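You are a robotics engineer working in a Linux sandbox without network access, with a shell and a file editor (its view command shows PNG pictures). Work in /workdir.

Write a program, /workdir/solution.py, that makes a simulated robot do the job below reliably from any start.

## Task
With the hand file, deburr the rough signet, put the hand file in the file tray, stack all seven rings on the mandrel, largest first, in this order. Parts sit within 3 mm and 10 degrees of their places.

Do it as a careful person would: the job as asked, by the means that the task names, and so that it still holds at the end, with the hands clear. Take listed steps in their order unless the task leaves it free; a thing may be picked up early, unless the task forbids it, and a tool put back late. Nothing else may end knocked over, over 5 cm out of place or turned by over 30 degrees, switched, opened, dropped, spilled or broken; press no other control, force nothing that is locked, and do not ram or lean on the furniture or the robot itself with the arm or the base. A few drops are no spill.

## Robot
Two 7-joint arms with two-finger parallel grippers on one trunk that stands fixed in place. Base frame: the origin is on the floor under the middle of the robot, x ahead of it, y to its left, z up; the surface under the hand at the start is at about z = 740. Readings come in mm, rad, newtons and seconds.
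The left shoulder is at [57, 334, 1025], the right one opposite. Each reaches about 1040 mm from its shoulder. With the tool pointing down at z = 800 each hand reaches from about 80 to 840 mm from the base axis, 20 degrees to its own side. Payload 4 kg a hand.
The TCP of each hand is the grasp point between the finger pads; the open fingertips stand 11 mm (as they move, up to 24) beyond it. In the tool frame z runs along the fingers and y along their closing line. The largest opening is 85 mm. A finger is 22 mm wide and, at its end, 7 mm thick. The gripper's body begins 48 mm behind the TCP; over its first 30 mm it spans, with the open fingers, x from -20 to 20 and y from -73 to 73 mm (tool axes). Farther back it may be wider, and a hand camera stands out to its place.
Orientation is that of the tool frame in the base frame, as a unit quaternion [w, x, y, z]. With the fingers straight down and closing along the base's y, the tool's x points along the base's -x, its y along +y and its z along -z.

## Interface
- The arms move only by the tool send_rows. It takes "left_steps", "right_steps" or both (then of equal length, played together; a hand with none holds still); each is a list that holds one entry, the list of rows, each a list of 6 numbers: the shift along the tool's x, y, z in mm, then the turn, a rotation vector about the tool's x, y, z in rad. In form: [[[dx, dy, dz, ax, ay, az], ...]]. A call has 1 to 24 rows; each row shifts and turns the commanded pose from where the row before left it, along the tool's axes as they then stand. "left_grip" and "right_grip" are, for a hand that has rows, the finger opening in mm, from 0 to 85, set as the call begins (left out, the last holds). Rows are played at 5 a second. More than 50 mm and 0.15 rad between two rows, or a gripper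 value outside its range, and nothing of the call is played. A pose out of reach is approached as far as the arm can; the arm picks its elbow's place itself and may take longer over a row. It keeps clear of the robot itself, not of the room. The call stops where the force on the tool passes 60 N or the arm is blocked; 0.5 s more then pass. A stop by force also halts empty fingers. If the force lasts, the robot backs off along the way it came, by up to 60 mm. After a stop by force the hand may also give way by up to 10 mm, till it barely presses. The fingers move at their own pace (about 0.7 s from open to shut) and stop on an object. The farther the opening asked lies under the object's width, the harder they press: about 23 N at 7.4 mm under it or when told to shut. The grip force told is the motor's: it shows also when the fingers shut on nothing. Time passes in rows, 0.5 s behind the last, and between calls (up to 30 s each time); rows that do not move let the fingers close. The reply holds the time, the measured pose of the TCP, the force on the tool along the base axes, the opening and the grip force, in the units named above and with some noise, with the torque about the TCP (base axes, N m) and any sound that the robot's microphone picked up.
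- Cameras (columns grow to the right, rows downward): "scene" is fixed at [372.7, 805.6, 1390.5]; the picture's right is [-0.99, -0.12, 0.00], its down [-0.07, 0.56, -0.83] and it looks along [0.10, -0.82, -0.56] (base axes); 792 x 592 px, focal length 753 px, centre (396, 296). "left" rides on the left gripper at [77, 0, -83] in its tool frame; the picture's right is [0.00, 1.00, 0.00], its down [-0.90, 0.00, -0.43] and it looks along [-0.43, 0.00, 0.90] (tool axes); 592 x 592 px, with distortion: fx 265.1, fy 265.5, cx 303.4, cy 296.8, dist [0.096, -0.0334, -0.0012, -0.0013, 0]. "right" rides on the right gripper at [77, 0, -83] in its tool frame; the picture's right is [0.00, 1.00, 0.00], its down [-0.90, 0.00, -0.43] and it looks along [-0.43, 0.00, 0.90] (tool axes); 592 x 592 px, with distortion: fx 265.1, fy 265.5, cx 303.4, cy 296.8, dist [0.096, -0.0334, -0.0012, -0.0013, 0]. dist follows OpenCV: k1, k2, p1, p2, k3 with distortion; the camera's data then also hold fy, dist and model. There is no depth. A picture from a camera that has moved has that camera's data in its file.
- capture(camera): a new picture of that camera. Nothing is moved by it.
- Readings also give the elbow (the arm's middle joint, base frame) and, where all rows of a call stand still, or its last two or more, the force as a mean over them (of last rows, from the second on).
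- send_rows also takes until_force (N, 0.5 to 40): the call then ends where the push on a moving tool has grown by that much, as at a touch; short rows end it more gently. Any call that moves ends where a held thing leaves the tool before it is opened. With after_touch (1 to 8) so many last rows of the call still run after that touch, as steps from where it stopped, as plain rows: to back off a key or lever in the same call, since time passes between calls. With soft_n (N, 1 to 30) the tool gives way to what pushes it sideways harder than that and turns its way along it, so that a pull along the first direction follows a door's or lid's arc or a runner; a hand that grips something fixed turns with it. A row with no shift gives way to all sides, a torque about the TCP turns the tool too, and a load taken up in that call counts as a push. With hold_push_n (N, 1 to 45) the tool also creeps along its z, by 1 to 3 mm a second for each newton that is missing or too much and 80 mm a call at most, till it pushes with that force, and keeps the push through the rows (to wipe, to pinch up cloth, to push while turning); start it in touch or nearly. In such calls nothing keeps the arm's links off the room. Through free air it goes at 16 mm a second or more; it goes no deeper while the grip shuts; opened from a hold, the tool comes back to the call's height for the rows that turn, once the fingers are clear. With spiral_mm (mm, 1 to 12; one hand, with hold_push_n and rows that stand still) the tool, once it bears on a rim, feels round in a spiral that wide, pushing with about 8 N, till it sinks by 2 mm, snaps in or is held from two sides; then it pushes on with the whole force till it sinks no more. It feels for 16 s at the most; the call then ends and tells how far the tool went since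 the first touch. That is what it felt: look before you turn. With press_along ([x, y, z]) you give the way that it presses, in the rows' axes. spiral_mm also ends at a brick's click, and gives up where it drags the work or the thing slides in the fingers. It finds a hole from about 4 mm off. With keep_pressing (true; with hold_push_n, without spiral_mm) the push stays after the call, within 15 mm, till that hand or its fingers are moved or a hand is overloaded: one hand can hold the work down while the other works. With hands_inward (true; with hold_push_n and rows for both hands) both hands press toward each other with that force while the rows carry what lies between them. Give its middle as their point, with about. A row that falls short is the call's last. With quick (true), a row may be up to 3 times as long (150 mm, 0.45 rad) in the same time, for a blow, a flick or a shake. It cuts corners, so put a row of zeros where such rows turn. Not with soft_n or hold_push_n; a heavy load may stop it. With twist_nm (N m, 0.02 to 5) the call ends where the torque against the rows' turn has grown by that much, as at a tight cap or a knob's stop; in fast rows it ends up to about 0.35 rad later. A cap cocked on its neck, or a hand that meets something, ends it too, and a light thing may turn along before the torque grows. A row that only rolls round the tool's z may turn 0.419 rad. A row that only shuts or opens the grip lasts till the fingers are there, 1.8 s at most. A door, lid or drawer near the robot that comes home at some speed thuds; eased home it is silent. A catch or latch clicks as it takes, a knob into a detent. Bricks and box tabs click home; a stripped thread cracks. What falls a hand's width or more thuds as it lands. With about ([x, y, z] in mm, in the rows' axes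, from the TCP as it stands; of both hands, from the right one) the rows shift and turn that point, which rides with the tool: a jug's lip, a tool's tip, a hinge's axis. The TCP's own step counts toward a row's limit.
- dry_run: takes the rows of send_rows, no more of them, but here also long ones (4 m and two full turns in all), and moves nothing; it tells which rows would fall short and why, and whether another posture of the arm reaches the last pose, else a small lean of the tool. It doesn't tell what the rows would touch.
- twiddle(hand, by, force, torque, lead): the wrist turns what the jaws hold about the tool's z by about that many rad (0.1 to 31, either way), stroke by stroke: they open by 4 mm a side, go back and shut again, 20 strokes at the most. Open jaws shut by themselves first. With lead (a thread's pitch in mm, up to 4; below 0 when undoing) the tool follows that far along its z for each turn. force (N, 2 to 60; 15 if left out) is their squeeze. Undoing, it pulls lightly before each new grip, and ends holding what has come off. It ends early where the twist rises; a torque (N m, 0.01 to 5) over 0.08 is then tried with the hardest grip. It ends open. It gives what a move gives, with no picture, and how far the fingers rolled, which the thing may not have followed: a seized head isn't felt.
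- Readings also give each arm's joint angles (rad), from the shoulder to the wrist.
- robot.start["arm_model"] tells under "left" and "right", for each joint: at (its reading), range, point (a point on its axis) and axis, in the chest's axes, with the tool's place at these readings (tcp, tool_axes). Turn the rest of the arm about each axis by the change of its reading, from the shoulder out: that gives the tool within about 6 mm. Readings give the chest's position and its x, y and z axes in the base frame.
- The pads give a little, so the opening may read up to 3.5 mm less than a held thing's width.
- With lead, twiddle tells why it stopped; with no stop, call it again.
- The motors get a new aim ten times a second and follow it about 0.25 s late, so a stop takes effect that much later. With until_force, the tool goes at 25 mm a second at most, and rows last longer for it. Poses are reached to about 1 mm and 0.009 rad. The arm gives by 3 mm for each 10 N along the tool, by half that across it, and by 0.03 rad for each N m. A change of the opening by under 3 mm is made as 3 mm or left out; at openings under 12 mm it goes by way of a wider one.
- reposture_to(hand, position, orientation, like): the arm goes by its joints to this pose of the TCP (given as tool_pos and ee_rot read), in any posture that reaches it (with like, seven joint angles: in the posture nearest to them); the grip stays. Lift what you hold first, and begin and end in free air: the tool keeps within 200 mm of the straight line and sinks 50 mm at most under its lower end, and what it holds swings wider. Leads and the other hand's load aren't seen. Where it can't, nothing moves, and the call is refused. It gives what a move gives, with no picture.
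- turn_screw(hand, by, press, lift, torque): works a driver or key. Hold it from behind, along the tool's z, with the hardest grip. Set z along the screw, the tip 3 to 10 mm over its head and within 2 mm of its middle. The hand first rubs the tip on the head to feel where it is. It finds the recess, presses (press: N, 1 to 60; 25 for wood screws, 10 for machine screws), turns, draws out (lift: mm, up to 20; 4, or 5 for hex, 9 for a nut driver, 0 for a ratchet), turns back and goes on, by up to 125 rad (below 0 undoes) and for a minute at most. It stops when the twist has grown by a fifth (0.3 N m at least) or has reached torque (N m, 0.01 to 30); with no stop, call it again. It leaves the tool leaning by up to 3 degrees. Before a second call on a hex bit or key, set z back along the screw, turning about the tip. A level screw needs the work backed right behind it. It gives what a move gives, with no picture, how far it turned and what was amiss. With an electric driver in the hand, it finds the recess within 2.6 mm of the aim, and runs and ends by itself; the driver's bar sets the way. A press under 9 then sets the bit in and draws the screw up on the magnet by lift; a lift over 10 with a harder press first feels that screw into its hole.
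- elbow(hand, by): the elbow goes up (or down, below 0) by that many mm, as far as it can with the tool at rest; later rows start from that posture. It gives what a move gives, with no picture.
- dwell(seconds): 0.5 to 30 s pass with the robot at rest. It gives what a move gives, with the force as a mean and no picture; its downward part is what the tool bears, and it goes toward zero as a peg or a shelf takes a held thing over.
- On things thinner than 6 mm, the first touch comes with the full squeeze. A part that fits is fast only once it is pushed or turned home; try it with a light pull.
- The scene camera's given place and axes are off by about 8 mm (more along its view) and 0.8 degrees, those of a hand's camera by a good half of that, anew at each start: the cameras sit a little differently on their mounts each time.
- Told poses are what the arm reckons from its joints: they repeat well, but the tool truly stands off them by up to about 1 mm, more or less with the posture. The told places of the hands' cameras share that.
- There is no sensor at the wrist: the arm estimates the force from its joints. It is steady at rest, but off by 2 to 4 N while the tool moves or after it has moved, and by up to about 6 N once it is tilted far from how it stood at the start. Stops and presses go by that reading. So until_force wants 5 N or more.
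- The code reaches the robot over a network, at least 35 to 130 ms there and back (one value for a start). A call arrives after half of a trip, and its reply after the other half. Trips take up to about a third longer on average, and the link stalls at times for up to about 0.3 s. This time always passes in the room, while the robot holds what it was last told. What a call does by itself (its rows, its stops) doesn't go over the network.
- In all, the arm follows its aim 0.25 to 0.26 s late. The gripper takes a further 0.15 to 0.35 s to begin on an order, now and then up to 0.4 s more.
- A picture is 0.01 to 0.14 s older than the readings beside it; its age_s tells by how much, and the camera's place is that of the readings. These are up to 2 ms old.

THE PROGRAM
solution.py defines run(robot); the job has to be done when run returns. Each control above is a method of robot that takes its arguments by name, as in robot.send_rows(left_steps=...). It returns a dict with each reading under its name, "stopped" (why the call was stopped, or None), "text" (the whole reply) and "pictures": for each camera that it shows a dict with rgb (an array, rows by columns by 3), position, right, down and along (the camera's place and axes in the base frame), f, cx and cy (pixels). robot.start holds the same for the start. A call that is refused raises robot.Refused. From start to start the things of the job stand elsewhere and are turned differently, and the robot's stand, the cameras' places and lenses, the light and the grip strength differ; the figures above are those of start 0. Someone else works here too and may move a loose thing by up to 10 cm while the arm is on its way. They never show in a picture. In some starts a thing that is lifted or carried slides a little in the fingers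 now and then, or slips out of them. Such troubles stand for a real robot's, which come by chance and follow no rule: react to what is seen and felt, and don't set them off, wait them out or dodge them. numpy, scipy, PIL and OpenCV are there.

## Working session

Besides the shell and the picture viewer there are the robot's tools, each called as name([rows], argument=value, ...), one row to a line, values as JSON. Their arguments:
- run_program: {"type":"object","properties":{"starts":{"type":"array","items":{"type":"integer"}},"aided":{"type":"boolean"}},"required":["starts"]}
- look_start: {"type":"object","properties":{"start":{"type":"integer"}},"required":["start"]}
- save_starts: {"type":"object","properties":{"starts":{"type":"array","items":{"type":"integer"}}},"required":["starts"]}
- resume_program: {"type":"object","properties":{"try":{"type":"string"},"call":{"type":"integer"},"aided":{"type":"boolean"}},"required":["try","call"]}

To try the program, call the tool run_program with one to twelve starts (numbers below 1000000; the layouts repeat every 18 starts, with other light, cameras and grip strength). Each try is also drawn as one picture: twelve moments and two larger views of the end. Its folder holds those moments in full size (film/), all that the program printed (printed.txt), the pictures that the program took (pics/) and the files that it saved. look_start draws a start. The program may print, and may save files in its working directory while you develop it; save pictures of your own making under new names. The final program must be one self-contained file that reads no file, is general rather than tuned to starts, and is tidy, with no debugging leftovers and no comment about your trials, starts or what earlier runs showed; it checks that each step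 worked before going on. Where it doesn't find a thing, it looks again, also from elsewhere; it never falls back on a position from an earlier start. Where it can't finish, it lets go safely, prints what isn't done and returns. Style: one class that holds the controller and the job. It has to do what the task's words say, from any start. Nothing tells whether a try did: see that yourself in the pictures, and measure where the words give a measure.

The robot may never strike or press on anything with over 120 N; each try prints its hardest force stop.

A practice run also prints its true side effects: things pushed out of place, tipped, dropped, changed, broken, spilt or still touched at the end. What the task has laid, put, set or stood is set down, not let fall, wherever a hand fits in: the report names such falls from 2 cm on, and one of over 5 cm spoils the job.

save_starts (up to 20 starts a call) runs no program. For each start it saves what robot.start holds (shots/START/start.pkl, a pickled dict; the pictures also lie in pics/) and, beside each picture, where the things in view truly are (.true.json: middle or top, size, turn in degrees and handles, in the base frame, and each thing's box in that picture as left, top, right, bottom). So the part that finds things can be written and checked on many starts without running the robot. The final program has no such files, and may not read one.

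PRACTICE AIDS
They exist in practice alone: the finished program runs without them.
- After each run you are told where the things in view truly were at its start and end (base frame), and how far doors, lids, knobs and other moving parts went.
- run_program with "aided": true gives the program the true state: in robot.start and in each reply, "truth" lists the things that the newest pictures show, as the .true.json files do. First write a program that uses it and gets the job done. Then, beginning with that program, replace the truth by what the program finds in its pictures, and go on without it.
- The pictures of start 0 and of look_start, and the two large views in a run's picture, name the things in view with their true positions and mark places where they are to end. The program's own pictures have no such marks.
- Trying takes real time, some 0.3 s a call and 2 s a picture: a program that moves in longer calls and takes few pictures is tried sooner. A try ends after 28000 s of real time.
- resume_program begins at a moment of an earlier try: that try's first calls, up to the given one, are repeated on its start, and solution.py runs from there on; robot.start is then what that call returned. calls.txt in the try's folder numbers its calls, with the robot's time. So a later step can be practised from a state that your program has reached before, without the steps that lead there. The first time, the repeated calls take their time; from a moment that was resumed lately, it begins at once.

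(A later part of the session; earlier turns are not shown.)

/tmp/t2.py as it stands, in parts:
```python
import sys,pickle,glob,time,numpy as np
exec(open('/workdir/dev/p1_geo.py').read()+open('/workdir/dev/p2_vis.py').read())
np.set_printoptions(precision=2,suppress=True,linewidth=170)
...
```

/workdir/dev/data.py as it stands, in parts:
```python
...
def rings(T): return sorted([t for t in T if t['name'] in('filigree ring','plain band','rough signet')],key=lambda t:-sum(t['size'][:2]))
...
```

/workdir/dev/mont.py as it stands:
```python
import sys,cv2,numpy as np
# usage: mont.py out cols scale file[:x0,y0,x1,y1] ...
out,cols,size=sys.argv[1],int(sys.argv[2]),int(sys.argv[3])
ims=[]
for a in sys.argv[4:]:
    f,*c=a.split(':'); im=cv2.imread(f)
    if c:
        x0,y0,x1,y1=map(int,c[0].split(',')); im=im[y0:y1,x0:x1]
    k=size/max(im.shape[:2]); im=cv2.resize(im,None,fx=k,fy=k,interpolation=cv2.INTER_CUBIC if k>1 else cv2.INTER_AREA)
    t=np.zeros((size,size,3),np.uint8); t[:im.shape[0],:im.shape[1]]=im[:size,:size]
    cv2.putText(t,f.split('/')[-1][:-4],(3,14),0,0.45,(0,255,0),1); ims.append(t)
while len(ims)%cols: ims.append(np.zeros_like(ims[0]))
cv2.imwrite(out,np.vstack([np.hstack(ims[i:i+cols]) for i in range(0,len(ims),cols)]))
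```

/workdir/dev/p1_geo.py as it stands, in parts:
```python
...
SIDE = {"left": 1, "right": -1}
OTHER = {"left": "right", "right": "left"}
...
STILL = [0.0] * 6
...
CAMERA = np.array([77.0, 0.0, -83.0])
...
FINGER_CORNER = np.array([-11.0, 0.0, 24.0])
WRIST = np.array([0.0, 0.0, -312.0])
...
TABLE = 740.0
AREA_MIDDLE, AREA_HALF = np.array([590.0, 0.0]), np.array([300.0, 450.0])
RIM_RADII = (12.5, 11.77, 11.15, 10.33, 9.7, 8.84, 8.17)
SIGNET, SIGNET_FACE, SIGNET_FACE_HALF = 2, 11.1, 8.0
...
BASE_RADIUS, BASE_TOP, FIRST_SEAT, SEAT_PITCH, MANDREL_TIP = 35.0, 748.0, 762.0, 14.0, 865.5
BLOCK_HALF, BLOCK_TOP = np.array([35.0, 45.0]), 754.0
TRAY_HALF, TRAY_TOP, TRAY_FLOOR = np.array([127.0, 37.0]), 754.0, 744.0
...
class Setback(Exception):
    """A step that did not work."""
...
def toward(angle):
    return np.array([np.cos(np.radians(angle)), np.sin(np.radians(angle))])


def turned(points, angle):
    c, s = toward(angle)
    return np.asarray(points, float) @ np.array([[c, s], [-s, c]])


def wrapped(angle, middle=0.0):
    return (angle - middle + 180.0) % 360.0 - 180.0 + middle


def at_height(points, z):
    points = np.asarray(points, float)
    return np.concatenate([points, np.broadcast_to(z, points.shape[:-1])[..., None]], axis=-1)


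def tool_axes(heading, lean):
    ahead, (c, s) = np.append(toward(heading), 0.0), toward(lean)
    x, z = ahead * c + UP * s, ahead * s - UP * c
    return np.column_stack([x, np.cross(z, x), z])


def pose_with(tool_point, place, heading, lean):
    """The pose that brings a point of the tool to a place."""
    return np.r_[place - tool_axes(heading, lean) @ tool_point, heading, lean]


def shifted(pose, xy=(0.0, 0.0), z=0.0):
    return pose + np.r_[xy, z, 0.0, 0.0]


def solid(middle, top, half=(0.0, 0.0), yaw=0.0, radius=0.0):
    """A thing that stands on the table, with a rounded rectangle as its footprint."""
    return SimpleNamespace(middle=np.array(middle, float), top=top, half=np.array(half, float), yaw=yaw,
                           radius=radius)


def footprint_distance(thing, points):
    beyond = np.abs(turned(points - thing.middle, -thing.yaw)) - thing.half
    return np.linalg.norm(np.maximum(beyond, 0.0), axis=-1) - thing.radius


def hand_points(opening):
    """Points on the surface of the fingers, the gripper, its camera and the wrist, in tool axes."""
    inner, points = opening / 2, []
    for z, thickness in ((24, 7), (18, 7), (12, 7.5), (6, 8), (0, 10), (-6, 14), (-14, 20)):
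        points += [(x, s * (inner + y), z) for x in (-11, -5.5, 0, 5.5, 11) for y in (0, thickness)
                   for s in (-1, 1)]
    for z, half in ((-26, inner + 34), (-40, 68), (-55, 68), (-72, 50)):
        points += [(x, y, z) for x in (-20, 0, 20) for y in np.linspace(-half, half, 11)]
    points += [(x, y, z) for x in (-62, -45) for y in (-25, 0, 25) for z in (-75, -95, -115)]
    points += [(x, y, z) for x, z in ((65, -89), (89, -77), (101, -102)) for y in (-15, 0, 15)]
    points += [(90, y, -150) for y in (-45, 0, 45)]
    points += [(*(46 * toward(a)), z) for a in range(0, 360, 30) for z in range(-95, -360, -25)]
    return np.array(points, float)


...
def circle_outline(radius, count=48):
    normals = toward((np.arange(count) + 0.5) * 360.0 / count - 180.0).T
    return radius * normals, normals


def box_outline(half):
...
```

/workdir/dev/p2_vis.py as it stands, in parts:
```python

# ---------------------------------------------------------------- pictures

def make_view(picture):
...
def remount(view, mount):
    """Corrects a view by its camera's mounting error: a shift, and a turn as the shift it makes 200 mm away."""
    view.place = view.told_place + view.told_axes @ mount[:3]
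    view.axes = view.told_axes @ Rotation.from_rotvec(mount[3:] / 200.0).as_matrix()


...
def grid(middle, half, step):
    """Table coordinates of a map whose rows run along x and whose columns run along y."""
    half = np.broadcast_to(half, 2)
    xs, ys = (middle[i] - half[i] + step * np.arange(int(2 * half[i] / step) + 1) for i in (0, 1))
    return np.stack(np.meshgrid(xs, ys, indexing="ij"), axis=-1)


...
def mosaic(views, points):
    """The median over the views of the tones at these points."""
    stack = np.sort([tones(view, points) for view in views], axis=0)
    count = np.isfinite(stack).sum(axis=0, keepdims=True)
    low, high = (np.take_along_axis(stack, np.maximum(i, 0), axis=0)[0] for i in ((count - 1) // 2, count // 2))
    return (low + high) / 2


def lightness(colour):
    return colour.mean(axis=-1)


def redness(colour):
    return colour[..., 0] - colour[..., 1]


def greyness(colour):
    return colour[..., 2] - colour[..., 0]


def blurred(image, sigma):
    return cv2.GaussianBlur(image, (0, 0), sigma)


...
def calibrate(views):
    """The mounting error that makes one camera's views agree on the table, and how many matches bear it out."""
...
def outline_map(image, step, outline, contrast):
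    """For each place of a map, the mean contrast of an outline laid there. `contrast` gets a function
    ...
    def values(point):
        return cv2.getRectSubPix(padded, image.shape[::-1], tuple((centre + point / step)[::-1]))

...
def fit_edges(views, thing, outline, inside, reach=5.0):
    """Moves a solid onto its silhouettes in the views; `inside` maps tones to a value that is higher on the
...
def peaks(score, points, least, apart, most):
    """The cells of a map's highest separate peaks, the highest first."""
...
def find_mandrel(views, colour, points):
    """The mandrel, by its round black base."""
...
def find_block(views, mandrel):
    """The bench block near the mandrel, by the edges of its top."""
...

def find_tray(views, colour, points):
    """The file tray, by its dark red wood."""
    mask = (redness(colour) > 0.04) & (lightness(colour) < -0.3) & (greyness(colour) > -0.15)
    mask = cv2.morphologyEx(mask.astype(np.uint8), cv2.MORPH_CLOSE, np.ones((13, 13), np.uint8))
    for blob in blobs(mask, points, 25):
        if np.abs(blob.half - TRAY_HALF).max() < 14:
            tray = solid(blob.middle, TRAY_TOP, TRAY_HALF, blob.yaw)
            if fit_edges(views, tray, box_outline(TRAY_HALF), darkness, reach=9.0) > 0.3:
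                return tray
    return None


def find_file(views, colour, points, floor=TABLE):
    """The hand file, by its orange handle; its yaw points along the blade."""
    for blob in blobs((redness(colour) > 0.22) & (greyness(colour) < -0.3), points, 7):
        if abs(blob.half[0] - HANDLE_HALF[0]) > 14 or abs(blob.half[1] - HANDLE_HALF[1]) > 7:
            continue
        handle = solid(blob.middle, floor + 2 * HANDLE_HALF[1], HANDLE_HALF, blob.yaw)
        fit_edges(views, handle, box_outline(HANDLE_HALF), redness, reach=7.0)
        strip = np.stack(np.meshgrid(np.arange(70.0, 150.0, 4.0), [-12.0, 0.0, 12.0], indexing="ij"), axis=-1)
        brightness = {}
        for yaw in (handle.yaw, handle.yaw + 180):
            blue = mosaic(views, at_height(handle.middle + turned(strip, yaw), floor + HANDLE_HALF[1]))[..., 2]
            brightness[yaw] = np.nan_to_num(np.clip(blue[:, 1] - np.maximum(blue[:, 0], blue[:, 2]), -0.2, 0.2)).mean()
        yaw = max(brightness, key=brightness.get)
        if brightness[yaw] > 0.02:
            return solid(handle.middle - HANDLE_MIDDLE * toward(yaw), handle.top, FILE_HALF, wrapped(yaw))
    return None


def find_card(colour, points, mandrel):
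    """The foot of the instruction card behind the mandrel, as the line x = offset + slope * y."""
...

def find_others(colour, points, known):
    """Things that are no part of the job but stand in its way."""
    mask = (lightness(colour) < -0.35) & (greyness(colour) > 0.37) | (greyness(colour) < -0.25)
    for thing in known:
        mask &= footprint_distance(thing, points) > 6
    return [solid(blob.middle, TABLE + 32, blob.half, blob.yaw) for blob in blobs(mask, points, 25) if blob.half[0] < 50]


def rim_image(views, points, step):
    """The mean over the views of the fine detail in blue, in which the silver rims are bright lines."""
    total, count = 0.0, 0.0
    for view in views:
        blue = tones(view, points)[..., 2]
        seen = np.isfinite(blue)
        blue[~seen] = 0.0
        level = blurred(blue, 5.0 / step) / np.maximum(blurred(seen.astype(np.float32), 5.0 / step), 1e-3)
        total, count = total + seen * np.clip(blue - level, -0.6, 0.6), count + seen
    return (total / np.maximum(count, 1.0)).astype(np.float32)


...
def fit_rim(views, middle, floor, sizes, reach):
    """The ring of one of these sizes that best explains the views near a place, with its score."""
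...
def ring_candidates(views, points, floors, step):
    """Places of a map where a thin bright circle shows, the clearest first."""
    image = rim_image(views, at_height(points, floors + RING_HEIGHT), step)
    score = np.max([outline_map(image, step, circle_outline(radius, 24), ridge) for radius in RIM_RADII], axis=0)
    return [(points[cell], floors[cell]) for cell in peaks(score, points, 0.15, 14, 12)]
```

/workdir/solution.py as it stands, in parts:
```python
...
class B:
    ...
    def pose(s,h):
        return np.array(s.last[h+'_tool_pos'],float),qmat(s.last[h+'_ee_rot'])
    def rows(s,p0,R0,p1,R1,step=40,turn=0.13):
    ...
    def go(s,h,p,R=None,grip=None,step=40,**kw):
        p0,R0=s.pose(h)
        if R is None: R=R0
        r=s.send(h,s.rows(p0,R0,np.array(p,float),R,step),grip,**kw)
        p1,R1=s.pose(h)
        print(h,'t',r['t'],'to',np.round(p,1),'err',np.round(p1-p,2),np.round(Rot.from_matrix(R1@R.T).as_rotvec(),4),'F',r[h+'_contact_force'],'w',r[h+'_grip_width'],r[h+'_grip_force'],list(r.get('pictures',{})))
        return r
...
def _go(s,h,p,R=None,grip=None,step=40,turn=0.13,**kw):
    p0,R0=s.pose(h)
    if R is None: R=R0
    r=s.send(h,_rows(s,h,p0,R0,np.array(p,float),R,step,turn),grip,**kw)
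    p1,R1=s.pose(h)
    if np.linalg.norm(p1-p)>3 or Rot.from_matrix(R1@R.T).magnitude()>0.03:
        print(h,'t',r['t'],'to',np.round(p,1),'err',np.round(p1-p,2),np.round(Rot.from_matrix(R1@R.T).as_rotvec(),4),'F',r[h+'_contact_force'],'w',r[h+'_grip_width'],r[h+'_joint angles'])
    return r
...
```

View /tmp/a.png

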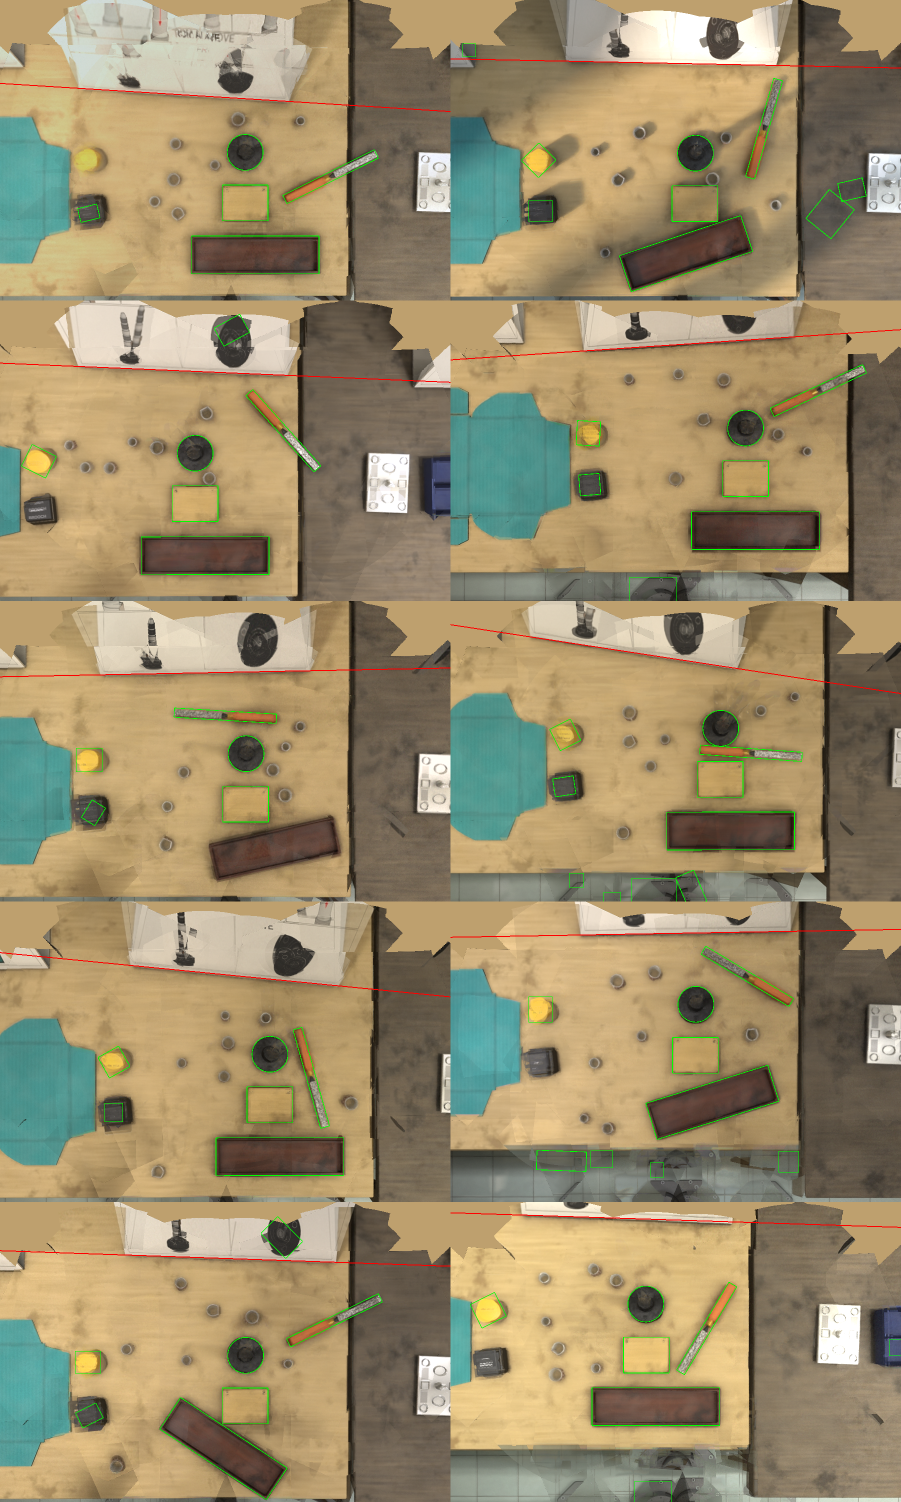

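```bash
cd /workdir; python - <<'E'
s=open('dev/p2_vis.py').read()
a=s.index('def find_tray'); b=s.index('def find_file')
s=s[:a]+'''def find_tray(views, colour, points):
    """The file tray, by its dark red wood."""
    mask = (redness(colour) > 0.03) & (lightness(colour) < -0.3) & (greyness(colour) > -0.2)
    image, outline, yaws = blurred(mask.astype(np.float32), 2.5)[::3, ::3], box_outline(TRAY_HALF), range(0, 180, 3)
    scores = np.array([outline_map(image, 3.0, [turned(part[::2], yaw) for part in outline], lambda at: at(-10) - at(6))
                       for yaw in yaws])
    turn, row, col = np.unravel_index(scores.argmax(), scores.shape)
    tray = solid(points[3 * row, 3 * col], TRAY_TOP, TRAY_HALF, yaws[turn])
    return tray if scores.max() > 0.5 and fit_edges(views, tray, outline, darkness, reach=8.0) > 0.3 else None


'''+s[b:]
a=s.index('def find_others'); b=s.index('def rim_image')
s=s[:a]+'''def find_others(colour, points, known):
    """Tins, cases and the like: no part of the job, but in its way."""
    foreign = (greyness(colour) > 0.3) | (greyness(colour) < -0.2)
    for thing in known:
        foreign &= footprint_distance(thing, points) > 5
    score = outline_map(foreign.astype(np.float32), 1.0, circle_outline(20.0, 24), lambda at: at(0) - at(22))
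    return [solid(points[cell], TABLE + 30, radius=34.0) for cell in peaks(score, points, 0.6, 40, 6)]


'''+s[b:]
open('dev/p2_vis.py','w').write(s)
E
python /tmp/t2.py
```

```text
start1 M [585.69 -39.91] B [-101.   -0.] T [0.63 0.08 0.05] F [-1.06  0.63 -0.45] C [695.51   0.06]
start12 M [584.13 -39.44] B [-101.    1.] T [-0.64  0.49 -0.66] F [-1.21  1.01  0.04] C [763.66   0.02]
start0 M [585.06  60.14] B [-101.    0.] T [0.14 0.26 0.1 ] F [-1.3   0.18 -0.19] C [746.06   0.04]
start11 M [ 635.38 -139.7 ] B [-101.   -0.] T [0.19 0.52 0.03] F [ 1.22 -0.18 -0.7 ] C [801.91  -0.07]
start16 M [585.07 -41.69] B [-101.    1.] T [-0.17 -1.78 -0.45] F [-2.08 -1.27 -0.43] C [747.67  -0.02]
start17 M [635.86 -89.98] B [-102.    1.] T [0.62 0.15 0.12] F [-0.58  0.91 -0.01] C [774.22   0.15]
start2 M [585.01 -89.44] B [-101.   -0.] T [0.21 0.61 0.1 ] F [-1.04 -0.7  -0.37] C [744.02   0.1 ]
start3 M [684.94 -40.28] B [-102.    1.] T [-0.16 -0.28  0.4 ] F [-1.63  0.5   0.23] C [826.77  -0.02]
start6 M [583.82 -40.8 ] B [-101.    1.] T [-0.31  1.12  0.49] F [-1.06 -0.76  0.1 ] C [777.55   0.03]
start9 M [686.45  59.88] B [-102.   -1.] T [ 1.19 -0.26 -0.05] F [-1.87 -0.09  0.24] C [854.38   0.03]
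```

View /tmp/a.png

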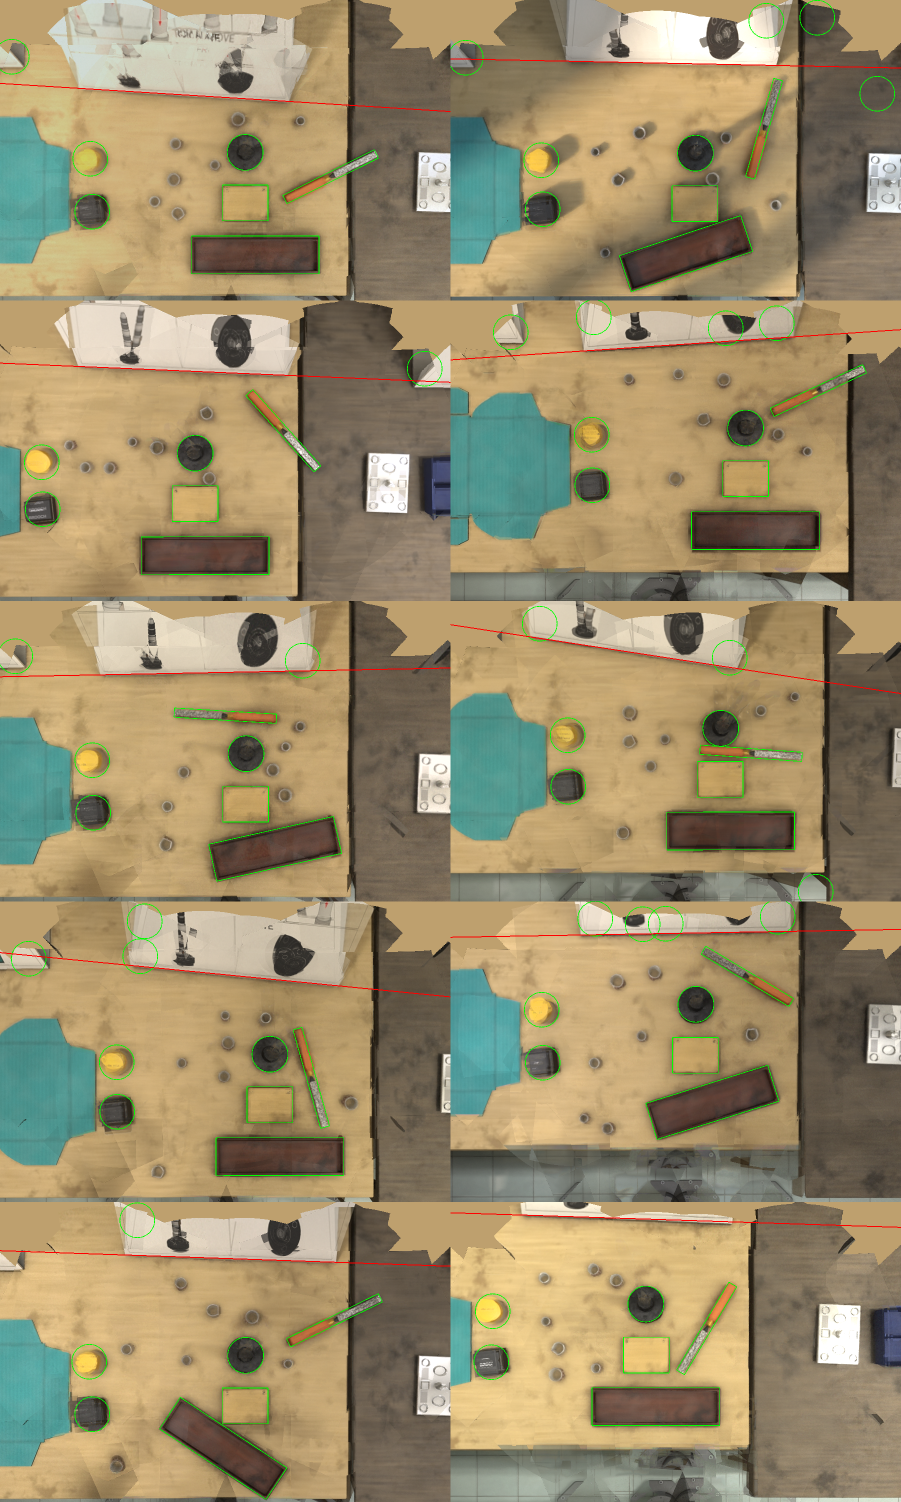

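```bash
cd /workdir; python - <<'E'
s=open('dev/p2_vis.py').read()
s=s.replace('def find_others(colour, points, known):','def find_others(colour, points, known, card):')
s=s.replace('''    return [solid(points[cell], TABLE + 30, radius=34.0)''','''    score[points[..., 0] > card[0] + card[1] * points[..., 1] - 25] = 0.0
    return [solid(points[cell], TABLE + 30, radius=34.0)''')
open('dev/p2_vis.py','w').write(s)
E
cat > dev/p3_ctl.py <<'E'

class Jeweller:
    """The two-armed controller and the job."""

    CLEAR_HEIGHT = 925.0
    RING_LEAN = 33.0
    PARK = np.array([380.0, 450.0, 1080.0, -120.0, 0.0])
    PARK_POSTURE = (-0.9, 0.3, -0.6, 1.6, 0.2, 1.3, 2.4)
    SURVEY = ((370, 240, 1020, -180, 0), (560, 240, 1020, -180, 0), (560, 40, 1000, -180, 0),
              (370, 40, 1000, -180, 0), (450, 150, 1100, -90, 0), (450, -20, 1040, -90, 33),
              (600, 130, 1040, -90, 33), (690, 200, 1020, 0, 0), (690, 0, 1020, 0, 0))

    def __init__(self, robot):
        self.robot = robot
        self.reading = robot.start
        self.mount = {hand: np.zeros(6) for hand in SIDE}
        self.wood = {hand: np.zeros(3) for hand in SIDE}
        self.mandrel = self.block = self.tray = self.file = self.card = None
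        self.rings, self.others = {}, []
        self.stacked = 0

    # ------------------------------------------------------------ moving

    def frame(self, hand):
        w, x, y, z = self.reading[hand + "_ee_rot"]
        return np.array(self.reading[hand + "_tool_pos"], float), Rotation.from_quat([x, y, z, w]).as_matrix()

    def pose(self, hand):
        place, axes = self.frame(hand)
        heading = np.degrees(np.arctan2(axes[0, 1], -axes[1, 1]))
        return np.r_[place, wrapped(heading, -40.0 * SIDE[hand]), np.degrees(np.arctan2(axes[2, 0], -axes[2, 2]))]

    def width(self, hand):
        return self.reading[hand + "_grip_width"]

    def force(self, hand):
        return np.array(self.reading[hand + "_contact_force"], float)

    def rows(self, hand, poses, step=45.0, turn=8.0):
        """Rows that lead from where the hand is through these poses."""
        (place, axes), last, rows = self.frame(hand), self.pose(hand), []
        for pose in poses:
            change = pose - last
            count = int(max(np.linalg.norm(change[:3]) / step, np.linalg.norm(change[3:]) / turn) + 0.999) or 1
            for k in range(1, count + 1):
                now = last + change * k / count
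                new_axes = tool_axes(*now[3:])
                row = np.r_[axes.T @ (now[:3] - place), Rotation.from_matrix(axes.T @ new_axes).as_rotvec()]
                rows.append(row.tolist())
                place, axes = now[:3], new_axes
            last = pose
        return rows

    def send(self, hand, rows, grip=None, **options):
        """Plays rows; returns why they were stopped, or None."""
        if grip is not None:
            options[hand + "_grip"] = float(grip)
        for first in range(0, len(rows), 24):
            self.reading = self.robot.send_rows(**{hand + "_steps": [rows[first:first + 24]]}, **options)
            if self.reading["stopped"]:
                break
        return self.reading["stopped"]

    def missed(self, hand, pose, by=3.0):
        error = self.pose(hand) - pose
        return np.linalg.norm(error[:3]) > by or np.abs(wrapped(error[3:])).max() > by

    def move(self, hand, pose, grip=None, step=45.0):
        """A straight move through free air."""
        for _ in range(2):
            stop = self.send(hand, self.rows(hand, [pose], step) + [STILL], grip)
            if stop:
                raise Setback(f"the {hand} hand was stopped: {stop}")
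            if not self.missed(hand, pose):
                return
        raise Setback(f"the {hand} hand fell short of its aim")

    def feel(self, hand, pose, step, force=6.0):
        """A slow straight move that ends at a touch; returns whether there was one."""
        stop = self.send(hand, self.rows(hand, [pose], step), until_force=force)
        if stop and "left the tool" in stop:
            raise Setback(f"the {hand} hand lost what it held")
        return bool(stop)

    def grip(self, hand, opening):
        self.send(hand, [STILL], opening)
        return self.width(hand)

    def rise(self, hand, z=CLEAR_HEIGHT):
        pose = self.pose(hand)
        if pose[2] < z - 5:
            self.move(hand, np.r_[pose[:2], z, pose[3:]])

    def travel(self, hand, pose, grip=None):
        """Goes up, across over everything, and down to a pose."""
        self.rise(hand)
        start, above = self.pose(hand), np.r_[pose[:2], max(pose[2], self.CLEAR_HEIGHT), pose[3:]]
        stops = [above]
        if self.card is not None and min(self.card_gap(hand_places(start + (above - start) * t, 85))
                                         for t in np.linspace(0.1, 0.9, 9)) < 30:
            near = min(start[0], above[0], self.mandrel.middle[0] - 100)
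            stops = [np.r_[near, start[1:]], np.r_[near, above[1:]], above]
        for stop in stops:
            self.move(hand, stop, grip)
        if pose[2] < above[2]:
            self.move(hand, pose)

    def park(self, hand):
        pose = self.PARK * [1, SIDE[hand], 1, SIDE[hand], 1]
        if self.missed(hand, pose, 10.0):
            self.travel(hand, pose)

    def straighten(self, hand):
        """Parks a hand with its arm in the posture that has room for all of the job's turns."""
        self.park(hand)
        if np.abs(np.array(self.reading[hand + "_joint angles"]) - self.PARK_POSTURE).max() > 1.2:
            self.reading = self.robot.reposture_to(hand=hand, position=self.reading[hand + "_tool_pos"],
                                                   orientation=self.reading[hand + "_ee_rot"],
                                                   like=list(self.PARK_POSTURE))

    # ------------------------------------------------------------ seeing

    def look(self, hand):
        view = make_view(self.robot.capture(camera=hand)["pictures"][hand])
        remount(view, self.mount[hand])
        view.wood = self.wood[hand]
        return view

    def tour(self, hand):
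        """Pictures of the whole table from one hand."""
        self.park(OTHER[hand])
        views, side = [], SIDE[hand]
        for x, y, z, heading, lean in self.SURVEY:
            self.travel(hand, pose_with(CAMERA, np.array([x, side * y, z]), side * heading, lean), grip=85)
            views.append(self.look(hand))
        return views

    def first_survey(self):
        views = []
        for hand in SIDE:
            own = self.tour(hand)
            self.mount[hand], agreeing = calibrate(own)
            if agreeing < 150:
                raise Setback(f"the {hand} camera's pictures do not agree with each other")
            self.wood[hand] = np.nanmedian(mosaic(own, at_height(grid([560, 40], 130, 4), TABLE)), axis=(0, 1))
            for view in own:
                view.wood = self.wood[hand]
            views += own
        self.map_table(views)

    def map_table(self, views):
        points = grid(AREA_MIDDLE, AREA_HALF, 1.0)
        colour = mosaic(views, at_height(points, BASE_TOP))
        self.mandrel = self.mandrel or find_mandrel(views, colour, points)
        if self.mandrel is None:
            raise Setback("the mandrel was not found")
        self.block = self.block or find_block(views, self.mandrel)
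        self.card = find_card(colour, points, self.mandrel)
        self.tray = find_tray(views, colour, points)
        self.file = find_file(views, colour, points)
        self.others = find_others(colour, points, [t for t in (self.mandrel, self.tray, self.file) if t], self.card)
        self.rings = {}
        points = grid(AREA_MIDDLE, AREA_HALF, 0.7)
        sizes = range(self.stacked, len(RIM_RADII))
        fits = [fit_rim(views, place, floor, sizes, 2.0) for place, floor in ring_candidates(views, points, self.floor_at(points), 0.7)]
        for ring in sorted(fits, key=lambda ring: -ring.score):
            if ring.score > 0.45:
                self.rings.setdefault(ring.size, ring)

    def floor_at(self, points):
        floor = np.full(points.shape[:-1], TABLE)
        for thing, top in ((self.block, BLOCK_TOP), (self.tray, TRAY_FLOOR)):
            if thing:
                floor = np.where(footprint_distance(thing, points) <= 0, top, floor)
        return floor

    # ------------------------------------------------------------ planning

    def obstacles(self):
        things = [self.mandrel, solid(self.mandrel.middle, MANDREL_TIP, radius=18.0), self.block, self.file,
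                  *self.rings.values(), *self.others]
        if self.tray:
            for axis, sign in itertools.product((0, 1), (-1, 1)):
                across = np.eye(2)[axis]
                middle = self.tray.middle + turned(sign * across * (TRAY_HALF - 3), self.tray.yaw)
                things.append(solid(middle, TRAY_TOP, np.where(across, 3.0, TRAY_HALF), self.tray.yaw))
        return [thing for thing in things if thing]

    def card_gap(self, places):
        x, y, z = places.T
        return np.hypot(np.maximum(self.card[0] + self.card[1] * y + 0.3 * (z - TABLE) - x, 0.0),
                        np.maximum(z - TABLE - 280, 0.0)).min()

    def clearance(self, places, ignore=()):
        """The least distance from these points to anything on the table."""
        gaps = [np.hypot(np.maximum(footprint_distance(thing, places[:, :2]), 0.0),
                         np.maximum(places[:, 2] - thing.top, 0.0)).min()
                for thing in self.obstacles() if not any(thing is other for other in ignore)]
        return min(gaps + [max(self.card_gap(places) - 8.0, 0.0)])

    def strain(self, hand, pose):
        """How awkward a pose is for an arm; infinite where it is out of reach."""
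        wrist = pose[:3] + tool_axes(*pose[3:]) @ WRIST - [57.0, 334.0 * SIDE[hand], 1025.0]
        distance = np.linalg.norm(wrist)
        roll = SIDE[hand] * (pose[3] - np.degrees(np.arctan2(wrist[1], wrist[0])))
        if not 290 < distance < 705 or abs(roll) > 155 or wrist[0] < 170:
            return np.inf
        return ((distance - 500) / 190) ** 4 + ((roll + 60) / 100) ** 2

    def ring_pose(self, middle, floor, heading, lean):
        """The pose that has a ring on this floor between the fingers' lowest corners."""
        behind = 3.5 if lean > 10 else 11.0
        return pose_with(FINGER_CORNER, np.append(middle - behind * toward(heading), floor + 1.8), heading, lean)

    def seat_pose(self, size, heading):
        return self.ring_pose(self.mandrel.middle, FIRST_SEAT + SEAT_PITCH * size, heading, self.RING_LEAN)

    @staticmethod
    def opening_for(ring):
        return 2 * ring.radius + 9.0

    def grasps(self, ring, leans):
        """Ways to take a ring, as (cost, hand, pose)."""
        if ring.size == SIGNET:
            headings = ring.yaw + np.arange(0.0, 360.0, 90.0)
        else:
            headings = np.arange(0.0, 360.0, 10.0)
        ignore = [ring] + [self.block] * (ring.floor == BLOCK_TOP)
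        for heading, lean in itertools.product(headings, leans):
            pose = self.ring_pose(ring.middle, ring.floor, heading, lean)
            gap = self.clearance(hand_places(pose, self.opening_for(ring)), ignore)
            for hand in SIDE if gap > 1.5 else ():
                pose = np.r_[pose[:3], wrapped(heading, -40.0 * SIDE[hand]), lean]
                yield self.strain(hand, pose) + (4.0 / gap) ** 2, hand, pose

    # ------------------------------------------------------------ rings

    def pick_ring(self, ring, hand, pose):
        """Looks at a ring from close by and closes the fingers on it. Returns the ring's place in tool axes."""
        self.park(OTHER[hand])
        self.travel(hand, shifted(pose, z=35.0), grip=self.opening_for(ring))
        seen = fit_rim([self.look(hand)], ring.middle, ring.floor, [ring.size], 5.0)
        dbg('seen', ring.size, seen.score, seen.middle - ring.middle, seen.yaw - ring.yaw)
        if seen.score < 0.4:
            raise Setback("a ring is no longer where it was seen")
        pose = self.ring_pose(seen.middle, ring.floor, pose[3] + wrapped(seen.yaw - ring.yaw), pose[4])
        self.move(hand, shifted(pose, z=16.0))
        if self.feel(hand, pose, 3.0):
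            raise Setback("the fingers met something beside a ring")
        dbg('down', self.pose(hand) - pose, self.force(hand))
        width = self.grip(hand, 0)
        dbg('grip', width, width - 2 * ring.radius, self.force(hand))
        place, axes = self.frame(hand)
        return axes.T @ (np.append(seen.middle, ring.floor) - place)

    def stack_ring(self, size):
        ring, plans = self.rings[size], []
        for cost, hand, pose in self.grasps(ring, [self.RING_LEAN]):
            headings = [pose[3]] if size == SIGNET else SIDE[hand] * np.arange(-120.0, 1.0, 15.0)
            for heading in headings:
                seat = self.seat_pose(size, heading)
                plans.append((cost + max(self.strain(hand, seat), self.strain(hand, shifted(seat, z=120))), hand, pose, seat))
        cost, hand, pose, seat = min(plans, key=lambda plan: plan[0])
        dbg('plan', size, cost, hand, pose, seat[3])
        held = self.pick_ring(ring, hand, pose)
        del self.rings[size]
        dbg('joints', self.reading[hand + '_joint angles'])
        z = FIRST_SEAT + SEAT_PITCH * size
        hover = pose_with(held, np.append(self.mandrel.middle, MANDREL_TIP + 8), *seat[3:])
        self.travel(hand, hover)
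        dbg('joints', self.reading[hand + '_joint angles'], self.width(hand))
        view = self.look(hand)
        place, axes = self.frame(hand)
        centre = place + axes @ held
        seen = fit_rim([view], centre[:2], centre[2], [size], 4.0)
        base = solid(self.mandrel.middle, BASE_TOP)
        share = fit_edges([view], base, circle_outline(BASE_RADIUS), darkness)
        dbg('inhand', seen.score, turned(seen.middle - centre[:2], -seat[3]), seen.yaw, 'base', share, base.middle - self.mandrel.middle, 'err', self.pose(hand) - hover)
        held = axes.T @ (np.append(seen.middle, centre[2]) - place)
        aim = pose_with(held, np.append(self.mandrel.middle, z), *seat[3:])
        touch = self.feel(hand, shifted(aim, z=16), 4.0, 8.0)
        dbg('above', touch, self.pose(hand) - aim, self.force(hand))
        self.look(hand)
        touch = self.feel(hand, shifted(aim, z=-3), 1.2, 6.0)
        dbg('seat', touch, self.pose(hand) - aim, self.force(hand))
        self.look(hand)
        self.grip(hand, self.opening_for(ring))
        self.move(hand, hover)
        view = self.look(hand)
        dbg('after', [round(fit_rim([view], self.mandrel.middle, z + dz, [size], 0.7).score, 2) for dz in (-28, -14, -7, 0, 7, 14, 28)])
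        self.stacked += 1

E
python - <<'E'
s=open('/workdir/dev/p1_geo.py').read()
s=s.replace('''def hand_points(opening):
    """Points on the surface of the fingers, the gripper, its camera and the wrist, in tool axes."""''','''def hand_places(pose, opening):
    """Points on the surface of the fingers, the gripper, its camera and the wrist."""''').replace("    return np.array(points, float)\n","    return pose[:3] + np.array(points, float) @ tool_axes(*pose[3:]).T\n")
open('/workdir/dev/p1_geo.py','w').write(s)
E
cat > dev/dbg.py <<'E'

np.set_printoptions(precision=2, suppress=True, linewidth=200)
def dbg(*a):
    print(*[round(float(x), 2) if isinstance(x, (float, np.floating)) else x for x in a])

E
cat > dev/x1.py <<'E'
def run(robot):
    j=Jeweller(robot)
    for h in SIDE:
        j.park(h); dbg(j.reading[h+'_joint angles'])
    j.first_survey(); dbg(j.mount,j.mandrel.middle,{k:round(r.score,2) for k,r in j.rings.items()})
    for k in range(7): j.stack_ring(k)
    for h in SIDE: j.park(h)
E
cat > dev/mk.sh <<'E'
cd /workdir/dev; cat p1_geo.py p2_vis.py dbg.py p3_ctl.py $1 > ../solution.py; python -m pyflakes ../solution.py 2>/dev/null; python -m py_compile ../solution.py
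E
sh dev/mk.sh x1.py
```

```text
(no output)
```

run_program(starts=[0], aided=true)

```text
start 0: the program crashed; ended at 63 s after 47 calls; force stops 0; side effects: none; picture: runs/022_start0/film.png
truly, at the start (base frame, mm): hand file middle [629.0, -117.0, 748.0], turned -138.0 degrees; rough signet middle [664.0, 37.0, 745.0], turned 29.0 degrees; file tray top [380.0, 40.0, 744.0], turned -90.0 degrees; filigree ring middle [596.0, 136.0, 745.0], turned 130.0 degrees; filigree ring middle [534.0, 32.0, 745.0], turned -98.0 degrees; filigree ring middle [555.0, 230.0, 745.0], turned 15.0 degrees; plain band middle [557.0, 279.0, 745.0], turned -51.0 degrees; filigree ring middle [601.0, 311.0, 745.0], turned -15.0 degrees; filigree ring middle [608.0, 185.0, 745.0], turned -68.0 degrees; brooch case middle [470.0, 365.0, 754.0], turned -84.0 degrees; file tray middle [380.0, 40.0, 747.0], turned -90.0 degrees; casket lid middle [525.0, -325.0, 756.0], turned -2.0 degrees; tin middle [570.0, 365.0, 752.0], turned -90.0 degrees; teal box lid flap middle [510.0, 439.0, 741.0], turned to 0.0 degrees (shut 90.0, open 0.0)
truly, at the end (base frame, mm): hand file middle [629.0, -117.0, 748.0], turned -138.0 degrees; rough signet middle [664.0, 37.0, 745.0], turned 29.0 degrees; file tray top [380.0, 40.0, 744.0], turned -90.0 degrees; filigree ring middle [596.0, 136.0, 745.0], turned 130.0 degrees; filigree ring middle [534.0, 32.0, 745.0], turned -98.0 degrees; filigree ring middle [555.0, 230.0, 745.0], turned 15.0 degrees; plain band middle [557.0, 279.0, 745.0], turned -51.0 degrees; filigree ring middle [601.0, 311.0, 745.0], turned -15.0 degrees; filigree ring middle [608.0, 185.0, 745.0], turned -68.0 degrees; leaflet middle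 [846.0, 80.0, 873.0], turned -93.0 degrees; file tray middle [380.0, 40.0, 747.0], turned -90.0 degrees; brooch case middle [470.0, 365.0, 754.0], turned -84.0 degrees; casket lid middle [525.0, -325.0, 756.0], turned -2.0 degrees; tin middle [570.0, 365.0, 752.0], turned -90.0 degrees
truly, parts that move: teal box lid flap turns from 90 (shut) to 0 (open) degrees: 0 at the start, 0 to 0 on the way, 0 at the end; teal box right lid wing turns from 90 (shut) to 0 (open) degrees: 0 at the start, 0 to 0 on the way, 0 at the end; teal box lid turns from 90 (shut) to 0 (open) degrees: 0 at the start, 0 to 0 on the way, 0 at the end; teal box right back ear turns from 90 (shut) to 0 (open) degrees: 0 at the start, 0 to 0 on the way, 0 at the end; teal box left lid wing turns from 90 (shut) to 0 (open) degrees: 0 at the start, 0 to 0 on the way, 0 at the end
[-1.44, 0.368, -1.461, 1.641, 0.363, 1.466, 2.039]
[-0.635, 0.093, -0.297, 1.66, 0.024, 1.398, 2.428]
{'left': array([-7.19, -0.52, -0.34,  1.78, -0.25,  0.13]), 'right': array([-3.66,  0.27,  1.11, -0.13,  0.12, -0.59])} [585.04  60.07] {1: np.float64(0.98), 0: np.float64(0.97), 2: np.float64(0.96), 3: np.float64(0.94), 6: np.float64(0.93), 5: np.float64(0.91), 4: np.float64(0.89)}
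Traceback (most recent call last):
  File "solution.py", line 769, in run
    for k in range(7): j.stack_ring(k)
                       ~~~~~~~~~~~~^^^
  File "solution.py", line 729, in stack_ring
    for cost, hand, pose in self.grasps(ring, [self.RING_LEAN]):
                            ~~~~~~~~~~~^^^^^^^^^^^^^^^^^^^^^^^^
  File "solution.py", line 699, in grasps
    ignore = [ring] + [self.block] * (ring.floor == BLOCK_TOP)
                      ~~~~~~~~~~~~~^~~~~~~~~~~~~~~~~~~~~~~~~~~
TypeError: can't multiply sequence by non-int of type 'numpy.bool'
```

```bash
cd /workdir; sed -i 's/ignore = \[ring\] + \[self.block\] \* (ring.floor == BLOCK_TOP)/ignore = [ring, self.block] if ring.floor == BLOCK_TOP else [ring]/' dev/p3_ctl.py; sh dev/mk.sh x1.py
```

```text
(no output)
```

run_program(starts=[0], aided=true)

```text
start 0: the program crashed; ended at 84 s after 55 calls; force stops 0; side effects: none; picture: runs/023_start0/film.png
truly, at the start (base frame, mm): hand file middle [629.0, -117.0, 748.0], turned -138.0 degrees; rough signet middle [664.0, 37.0, 745.0], turned 29.0 degrees; file tray top [380.0, 40.0, 744.0], turned -90.0 degrees; filigree ring middle [596.0, 136.0, 745.0], turned 130.0 degrees; filigree ring middle [534.0, 32.0, 745.0], turned -98.0 degrees; filigree ring middle [555.0, 230.0, 745.0], turned 15.0 degrees; plain band middle [557.0, 279.0, 745.0], turned -51.0 degrees; filigree ring middle [601.0, 311.0, 745.0], turned -15.0 degrees; filigree ring middle [608.0, 185.0, 745.0], turned -68.0 degrees; brooch case middle [470.0, 365.0, 754.0], turned -84.0 degrees; file tray middle [380.0, 40.0, 747.0], turned -90.0 degrees; casket lid middle [525.0, -325.0, 756.0], turned -2.0 degrees; tin middle [570.0, 365.0, 752.0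], turned -90.0 degrees; teal box lid flap middle [510.0, 439.0, 741.0], turned to 0.0 degrees (shut 90.0, open 0.0)
truly, at the end (base frame, mm): hand file middle [629.0, -117.0, 748.0], turned -138.0 degrees; rough signet middle [664.0, 37.0, 745.0], turned 29.0 degrees; file tray top [380.0, 40.0, 744.0], turned -90.0 degrees; filigree ring middle [611.0, 146.0, 745.0], turned 111.0 degrees; filigree ring middle [534.0, 32.0, 745.0], turned -98.0 degrees; filigree ring middle [555.0, 230.0, 745.0], turned 15.0 degrees; plain band middle [557.0, 279.0, 745.0], turned -51.0 degrees; filigree ring middle [601.0, 311.0, 745.0], turned -15.0 degrees; filigree ring middle [608.0, 185.0, 745.0], turned -68.0 degrees; leaflet middle [846.0, 80.0, 873.0], turned -93.0 degrees; tin middle [570.0, 365.0, 752.0], turned -90.0 degrees; file tray middle [380.0, 40.0, 747.0], turned -90.0 degrees; brooch case middle [470.0, 365.0, 754.0], turned -84.0 degrees; velvet liner middle [520.0, -438.0, 754.0], turned 1.0 degrees; silver casket middle [513.0, -590.0, 772.0], turned -90.0 degrees; casket lid middle [525.0, -325.0, 756.0], turned -2.0 degrees
truly, parts that move: teal box lid flap turns from 90 (shut) to 0 (open) degrees: 0 at the start, 0 to 0 on the way, 0 at the end; teal box right lid wing turns from 90 (shut) to 0 (open) degrees: 0 at the start, 0 to 0 on the way, 0 at the end; teal box lid turns from 90 (shut) to 0 (open) degrees: 0 at the start, 0 to 0 on the way, 0 at the end; teal box right back ear turns from 90 (shut) to 0 (open) degrees: 0 at the start, 0 to 0 on the way, 0 at the end; teal box left lid wing turns from 90 (shut) to 0 (open) degrees: 0 at the start, 0 to 0 on the way, 0 at the end
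[-1.436, 0.367, -1.461, 1.641, 0.363, 1.466, 2.039]
[-0.635, 0.087, -0.297, 1.665, 0.024, 1.393, 2.429]
{'left': array([-7.27, -0.36, -0.49,  1.86, -0.19,  0.14]), 'right': array([-3.72,  0.41,  1.39, -0.02,  0.14, -0.65])} [585.1   60.08] {1: np.float64(0.98), 0: np.float64(0.97), 2: np.float64(0.97), 6: np.float64(0.94), 3: np.float64(0.94), 5: np.float64(0.92), 4: np.float64(0.92)}
plan 0 0.05 left [593.25 143.07 767.92 -70.    33.  ] -75.0
seen 0 0.99 [-0.17 -0.16] 0.0
down [ 0.22  0.1  -0.72  0.06 -0.08] [ 0.5 -3.5  1.7]
grip 26.8 0.1 [ 0.4 -3.1  1. ]
joints [-0.422, 1.054, -0.805, 1.742, 0.442, 0.323, 0.838]
Traceback (most recent call last):
  File "solution.py", line 769, in run
    for k in range(7): j.stack_ring(k)
                       ~~~~~~~~~~~~^^^
  File "solution.py", line 741, in stack_ring
    self.travel(hand, hover)
    ~~~~~~~~~~~^^^^^^^^^^^^^
  File "solution.py", line 567, in travel
    self.rise(hand)
    ~~~~~~~~~^^^^^^
  File "solution.py", line 563, in rise
    self.move(hand, np.r_[pose[:2], z, pose[3:]])
    ~~~~~~~~~^^^^^^^^^^^^^^^^^^^^^^^^^^^^^^^^^^^^
  File "solution.py", line 544, in move
    raise Setback(f"the {hand} hand was stopped: {stop}")
<run_path>.Setback: the left hand was stopped: stopped in row 5 (left hand): the held thing left the tool; the commanded pose is now the measured one
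```

```bash
cd /workdir; cat runs/023_start0/printed.txt; ls runs/023_start0/pics | grep png | tr '\n' ' '
```

```text
[-1.436, 0.367, -1.461, 1.641, 0.363, 1.466, 2.039]
[-0.635, 0.087, -0.297, 1.665, 0.024, 1.393, 2.429]
{'left': array([-7.27, -0.36, -0.49,  1.86, -0.19,  0.14]), 'right': array([-3.72,  0.41,  1.39, -0.02,  0.14, -0.65])} [585.1   60.08] {1: np.float64(0.98), 0: np.float64(0.97), 2: np.float64(0.97), 6: np.float64(0.94), 3: np.float64(0.94), 5: np.float64(0.92), 4: np.float64(0.92)}
plan 0 0.05 left [593.25 143.07 767.92 -70.    33.  ] -75.0
seen 0 0.99 [-0.17 -0.16] 0.0
down [ 0.22  0.1  -0.72  0.06 -0.08] [ 0.5 -3.5  1.7]
grip 26.8 0.1 [ 0.4 -3.1  1. ]
joints [-0.422, 1.054, -0.805, 1.742, 0.442, 0.323, 0.838]
Traceback (most recent call last):
  File "solution.py", line 769, in run
    for k in range(7): j.stack_ring(k)
                       ~~~~~~~~~~~~^^^
  File "solution.py", line 741, in stack_ring
    self.travel(hand, hover)
    ~~~~~~~~~~~^^^^^^^^^^^^^
  File "solution.py", line 567, in travel
    self.rise(hand)
    ~~~~~~~~~^^^^^^
  File "solution.py", line 563, in rise
    self.move(hand, np.r_[pose[:2], z, pose[3:]])
    ~~~~~~~~~^^^^^^^^^^^^^^^^^^^^^^^^^^^^^^^^^^^^
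  File "solution.py", line 544, in move
    raise Setback(f"the {hand} hand was stopped: {stop}")
<run_path>.Setback: the left hand was stopped: stopped in row 5 (left hand): the held thing left the tool; the commanded pose is now the measured one
000_left.png 000_right.png 000_scene.png 005_left.png 007_left.png 010_left.png 015_left.png 019_left.png 021_left.png 023_left.png 026_left.png 028_left.png 032_right.png 034_right.png 038_right.png 042_right.png 046_right.png 049_right.png 051_right.png 054_right.png 056_right.png 061_left.png 
```

```bash
cd /workdir; tail -8 runs/023_start0/calls.txt | cut -c1-400; ls runs/023_start0 runs/023_start0/film; python dev/mont.py /tmp/a.png 2 600 runs/023_start0/pics/061_left.png runs/023_start0/pics/061_left.png:220,240,400,420
```

```text
48 74.0 s send_rows
49 76.8 s send_rows
50 78.1 s send_rows
51 78.2 s capture
52 79.2 s send_rows
53 81.0 s send_rows
54 82.4 s send_rows
55 83.7 s send_rows
runs/023_start0:
calls.txt
film
film.png
pics
printed.txt
solution.py

runs/023_start0/film:
00_0s.png
01_7s.png
02_12s.png
03_20s.png
04_28s.png
05_37s.png
06_49s.png
07_55s.png
08_60s.png
09_74s.png
10_79s.png
11_84s.png
```

View /tmp/a.png

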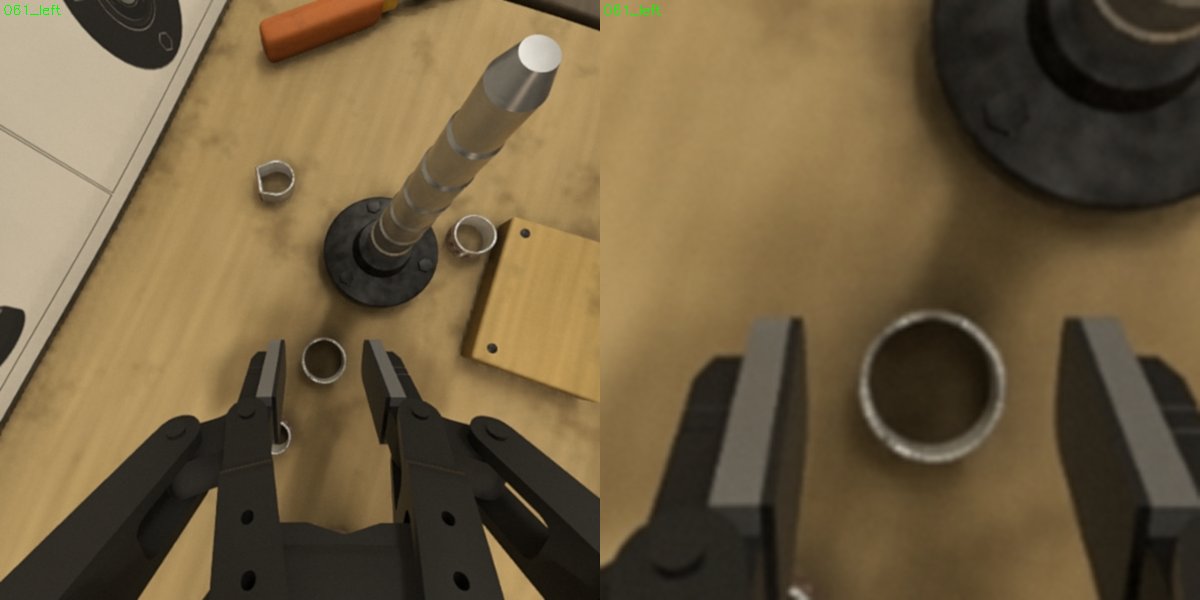

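```bash
cd /workdir; sed -i "s/dbg('grip', width, width - 2 \* ring.radius, self.force(hand))/dbg('grip', width, width - 2 * ring.radius, self.reading[hand + '_grip_force'], self.force(hand))/" dev/p3_ctl.py
cat > dev/x1.py <<'E'
def run(robot):
    j=Jeweller(robot)
    for h in SIDE: j.park(h)
    j.first_survey(); dbg(j.mandrel.middle,{k:round(float(r.score),2) for k,r in j.rings.items()})
    fails=0
    while j.stacked<7 and fails<5:
        try: j.stack_ring(j.stacked)
        except Setback as e:
            fails+=1; dbg('SETBACK',j.reading['t'],e)
            for h in SIDE: j.grip(h,45); j.park(h)
            j.map_table(j.tour('left')+j.tour('right')); dbg({k:(round(float(r.score),2),r.middle) for k,r in j.rings.items()})
    for h in SIDE: j.park(h)
E
sh dev/mk.sh x1.py
```

```text
(no output)
```

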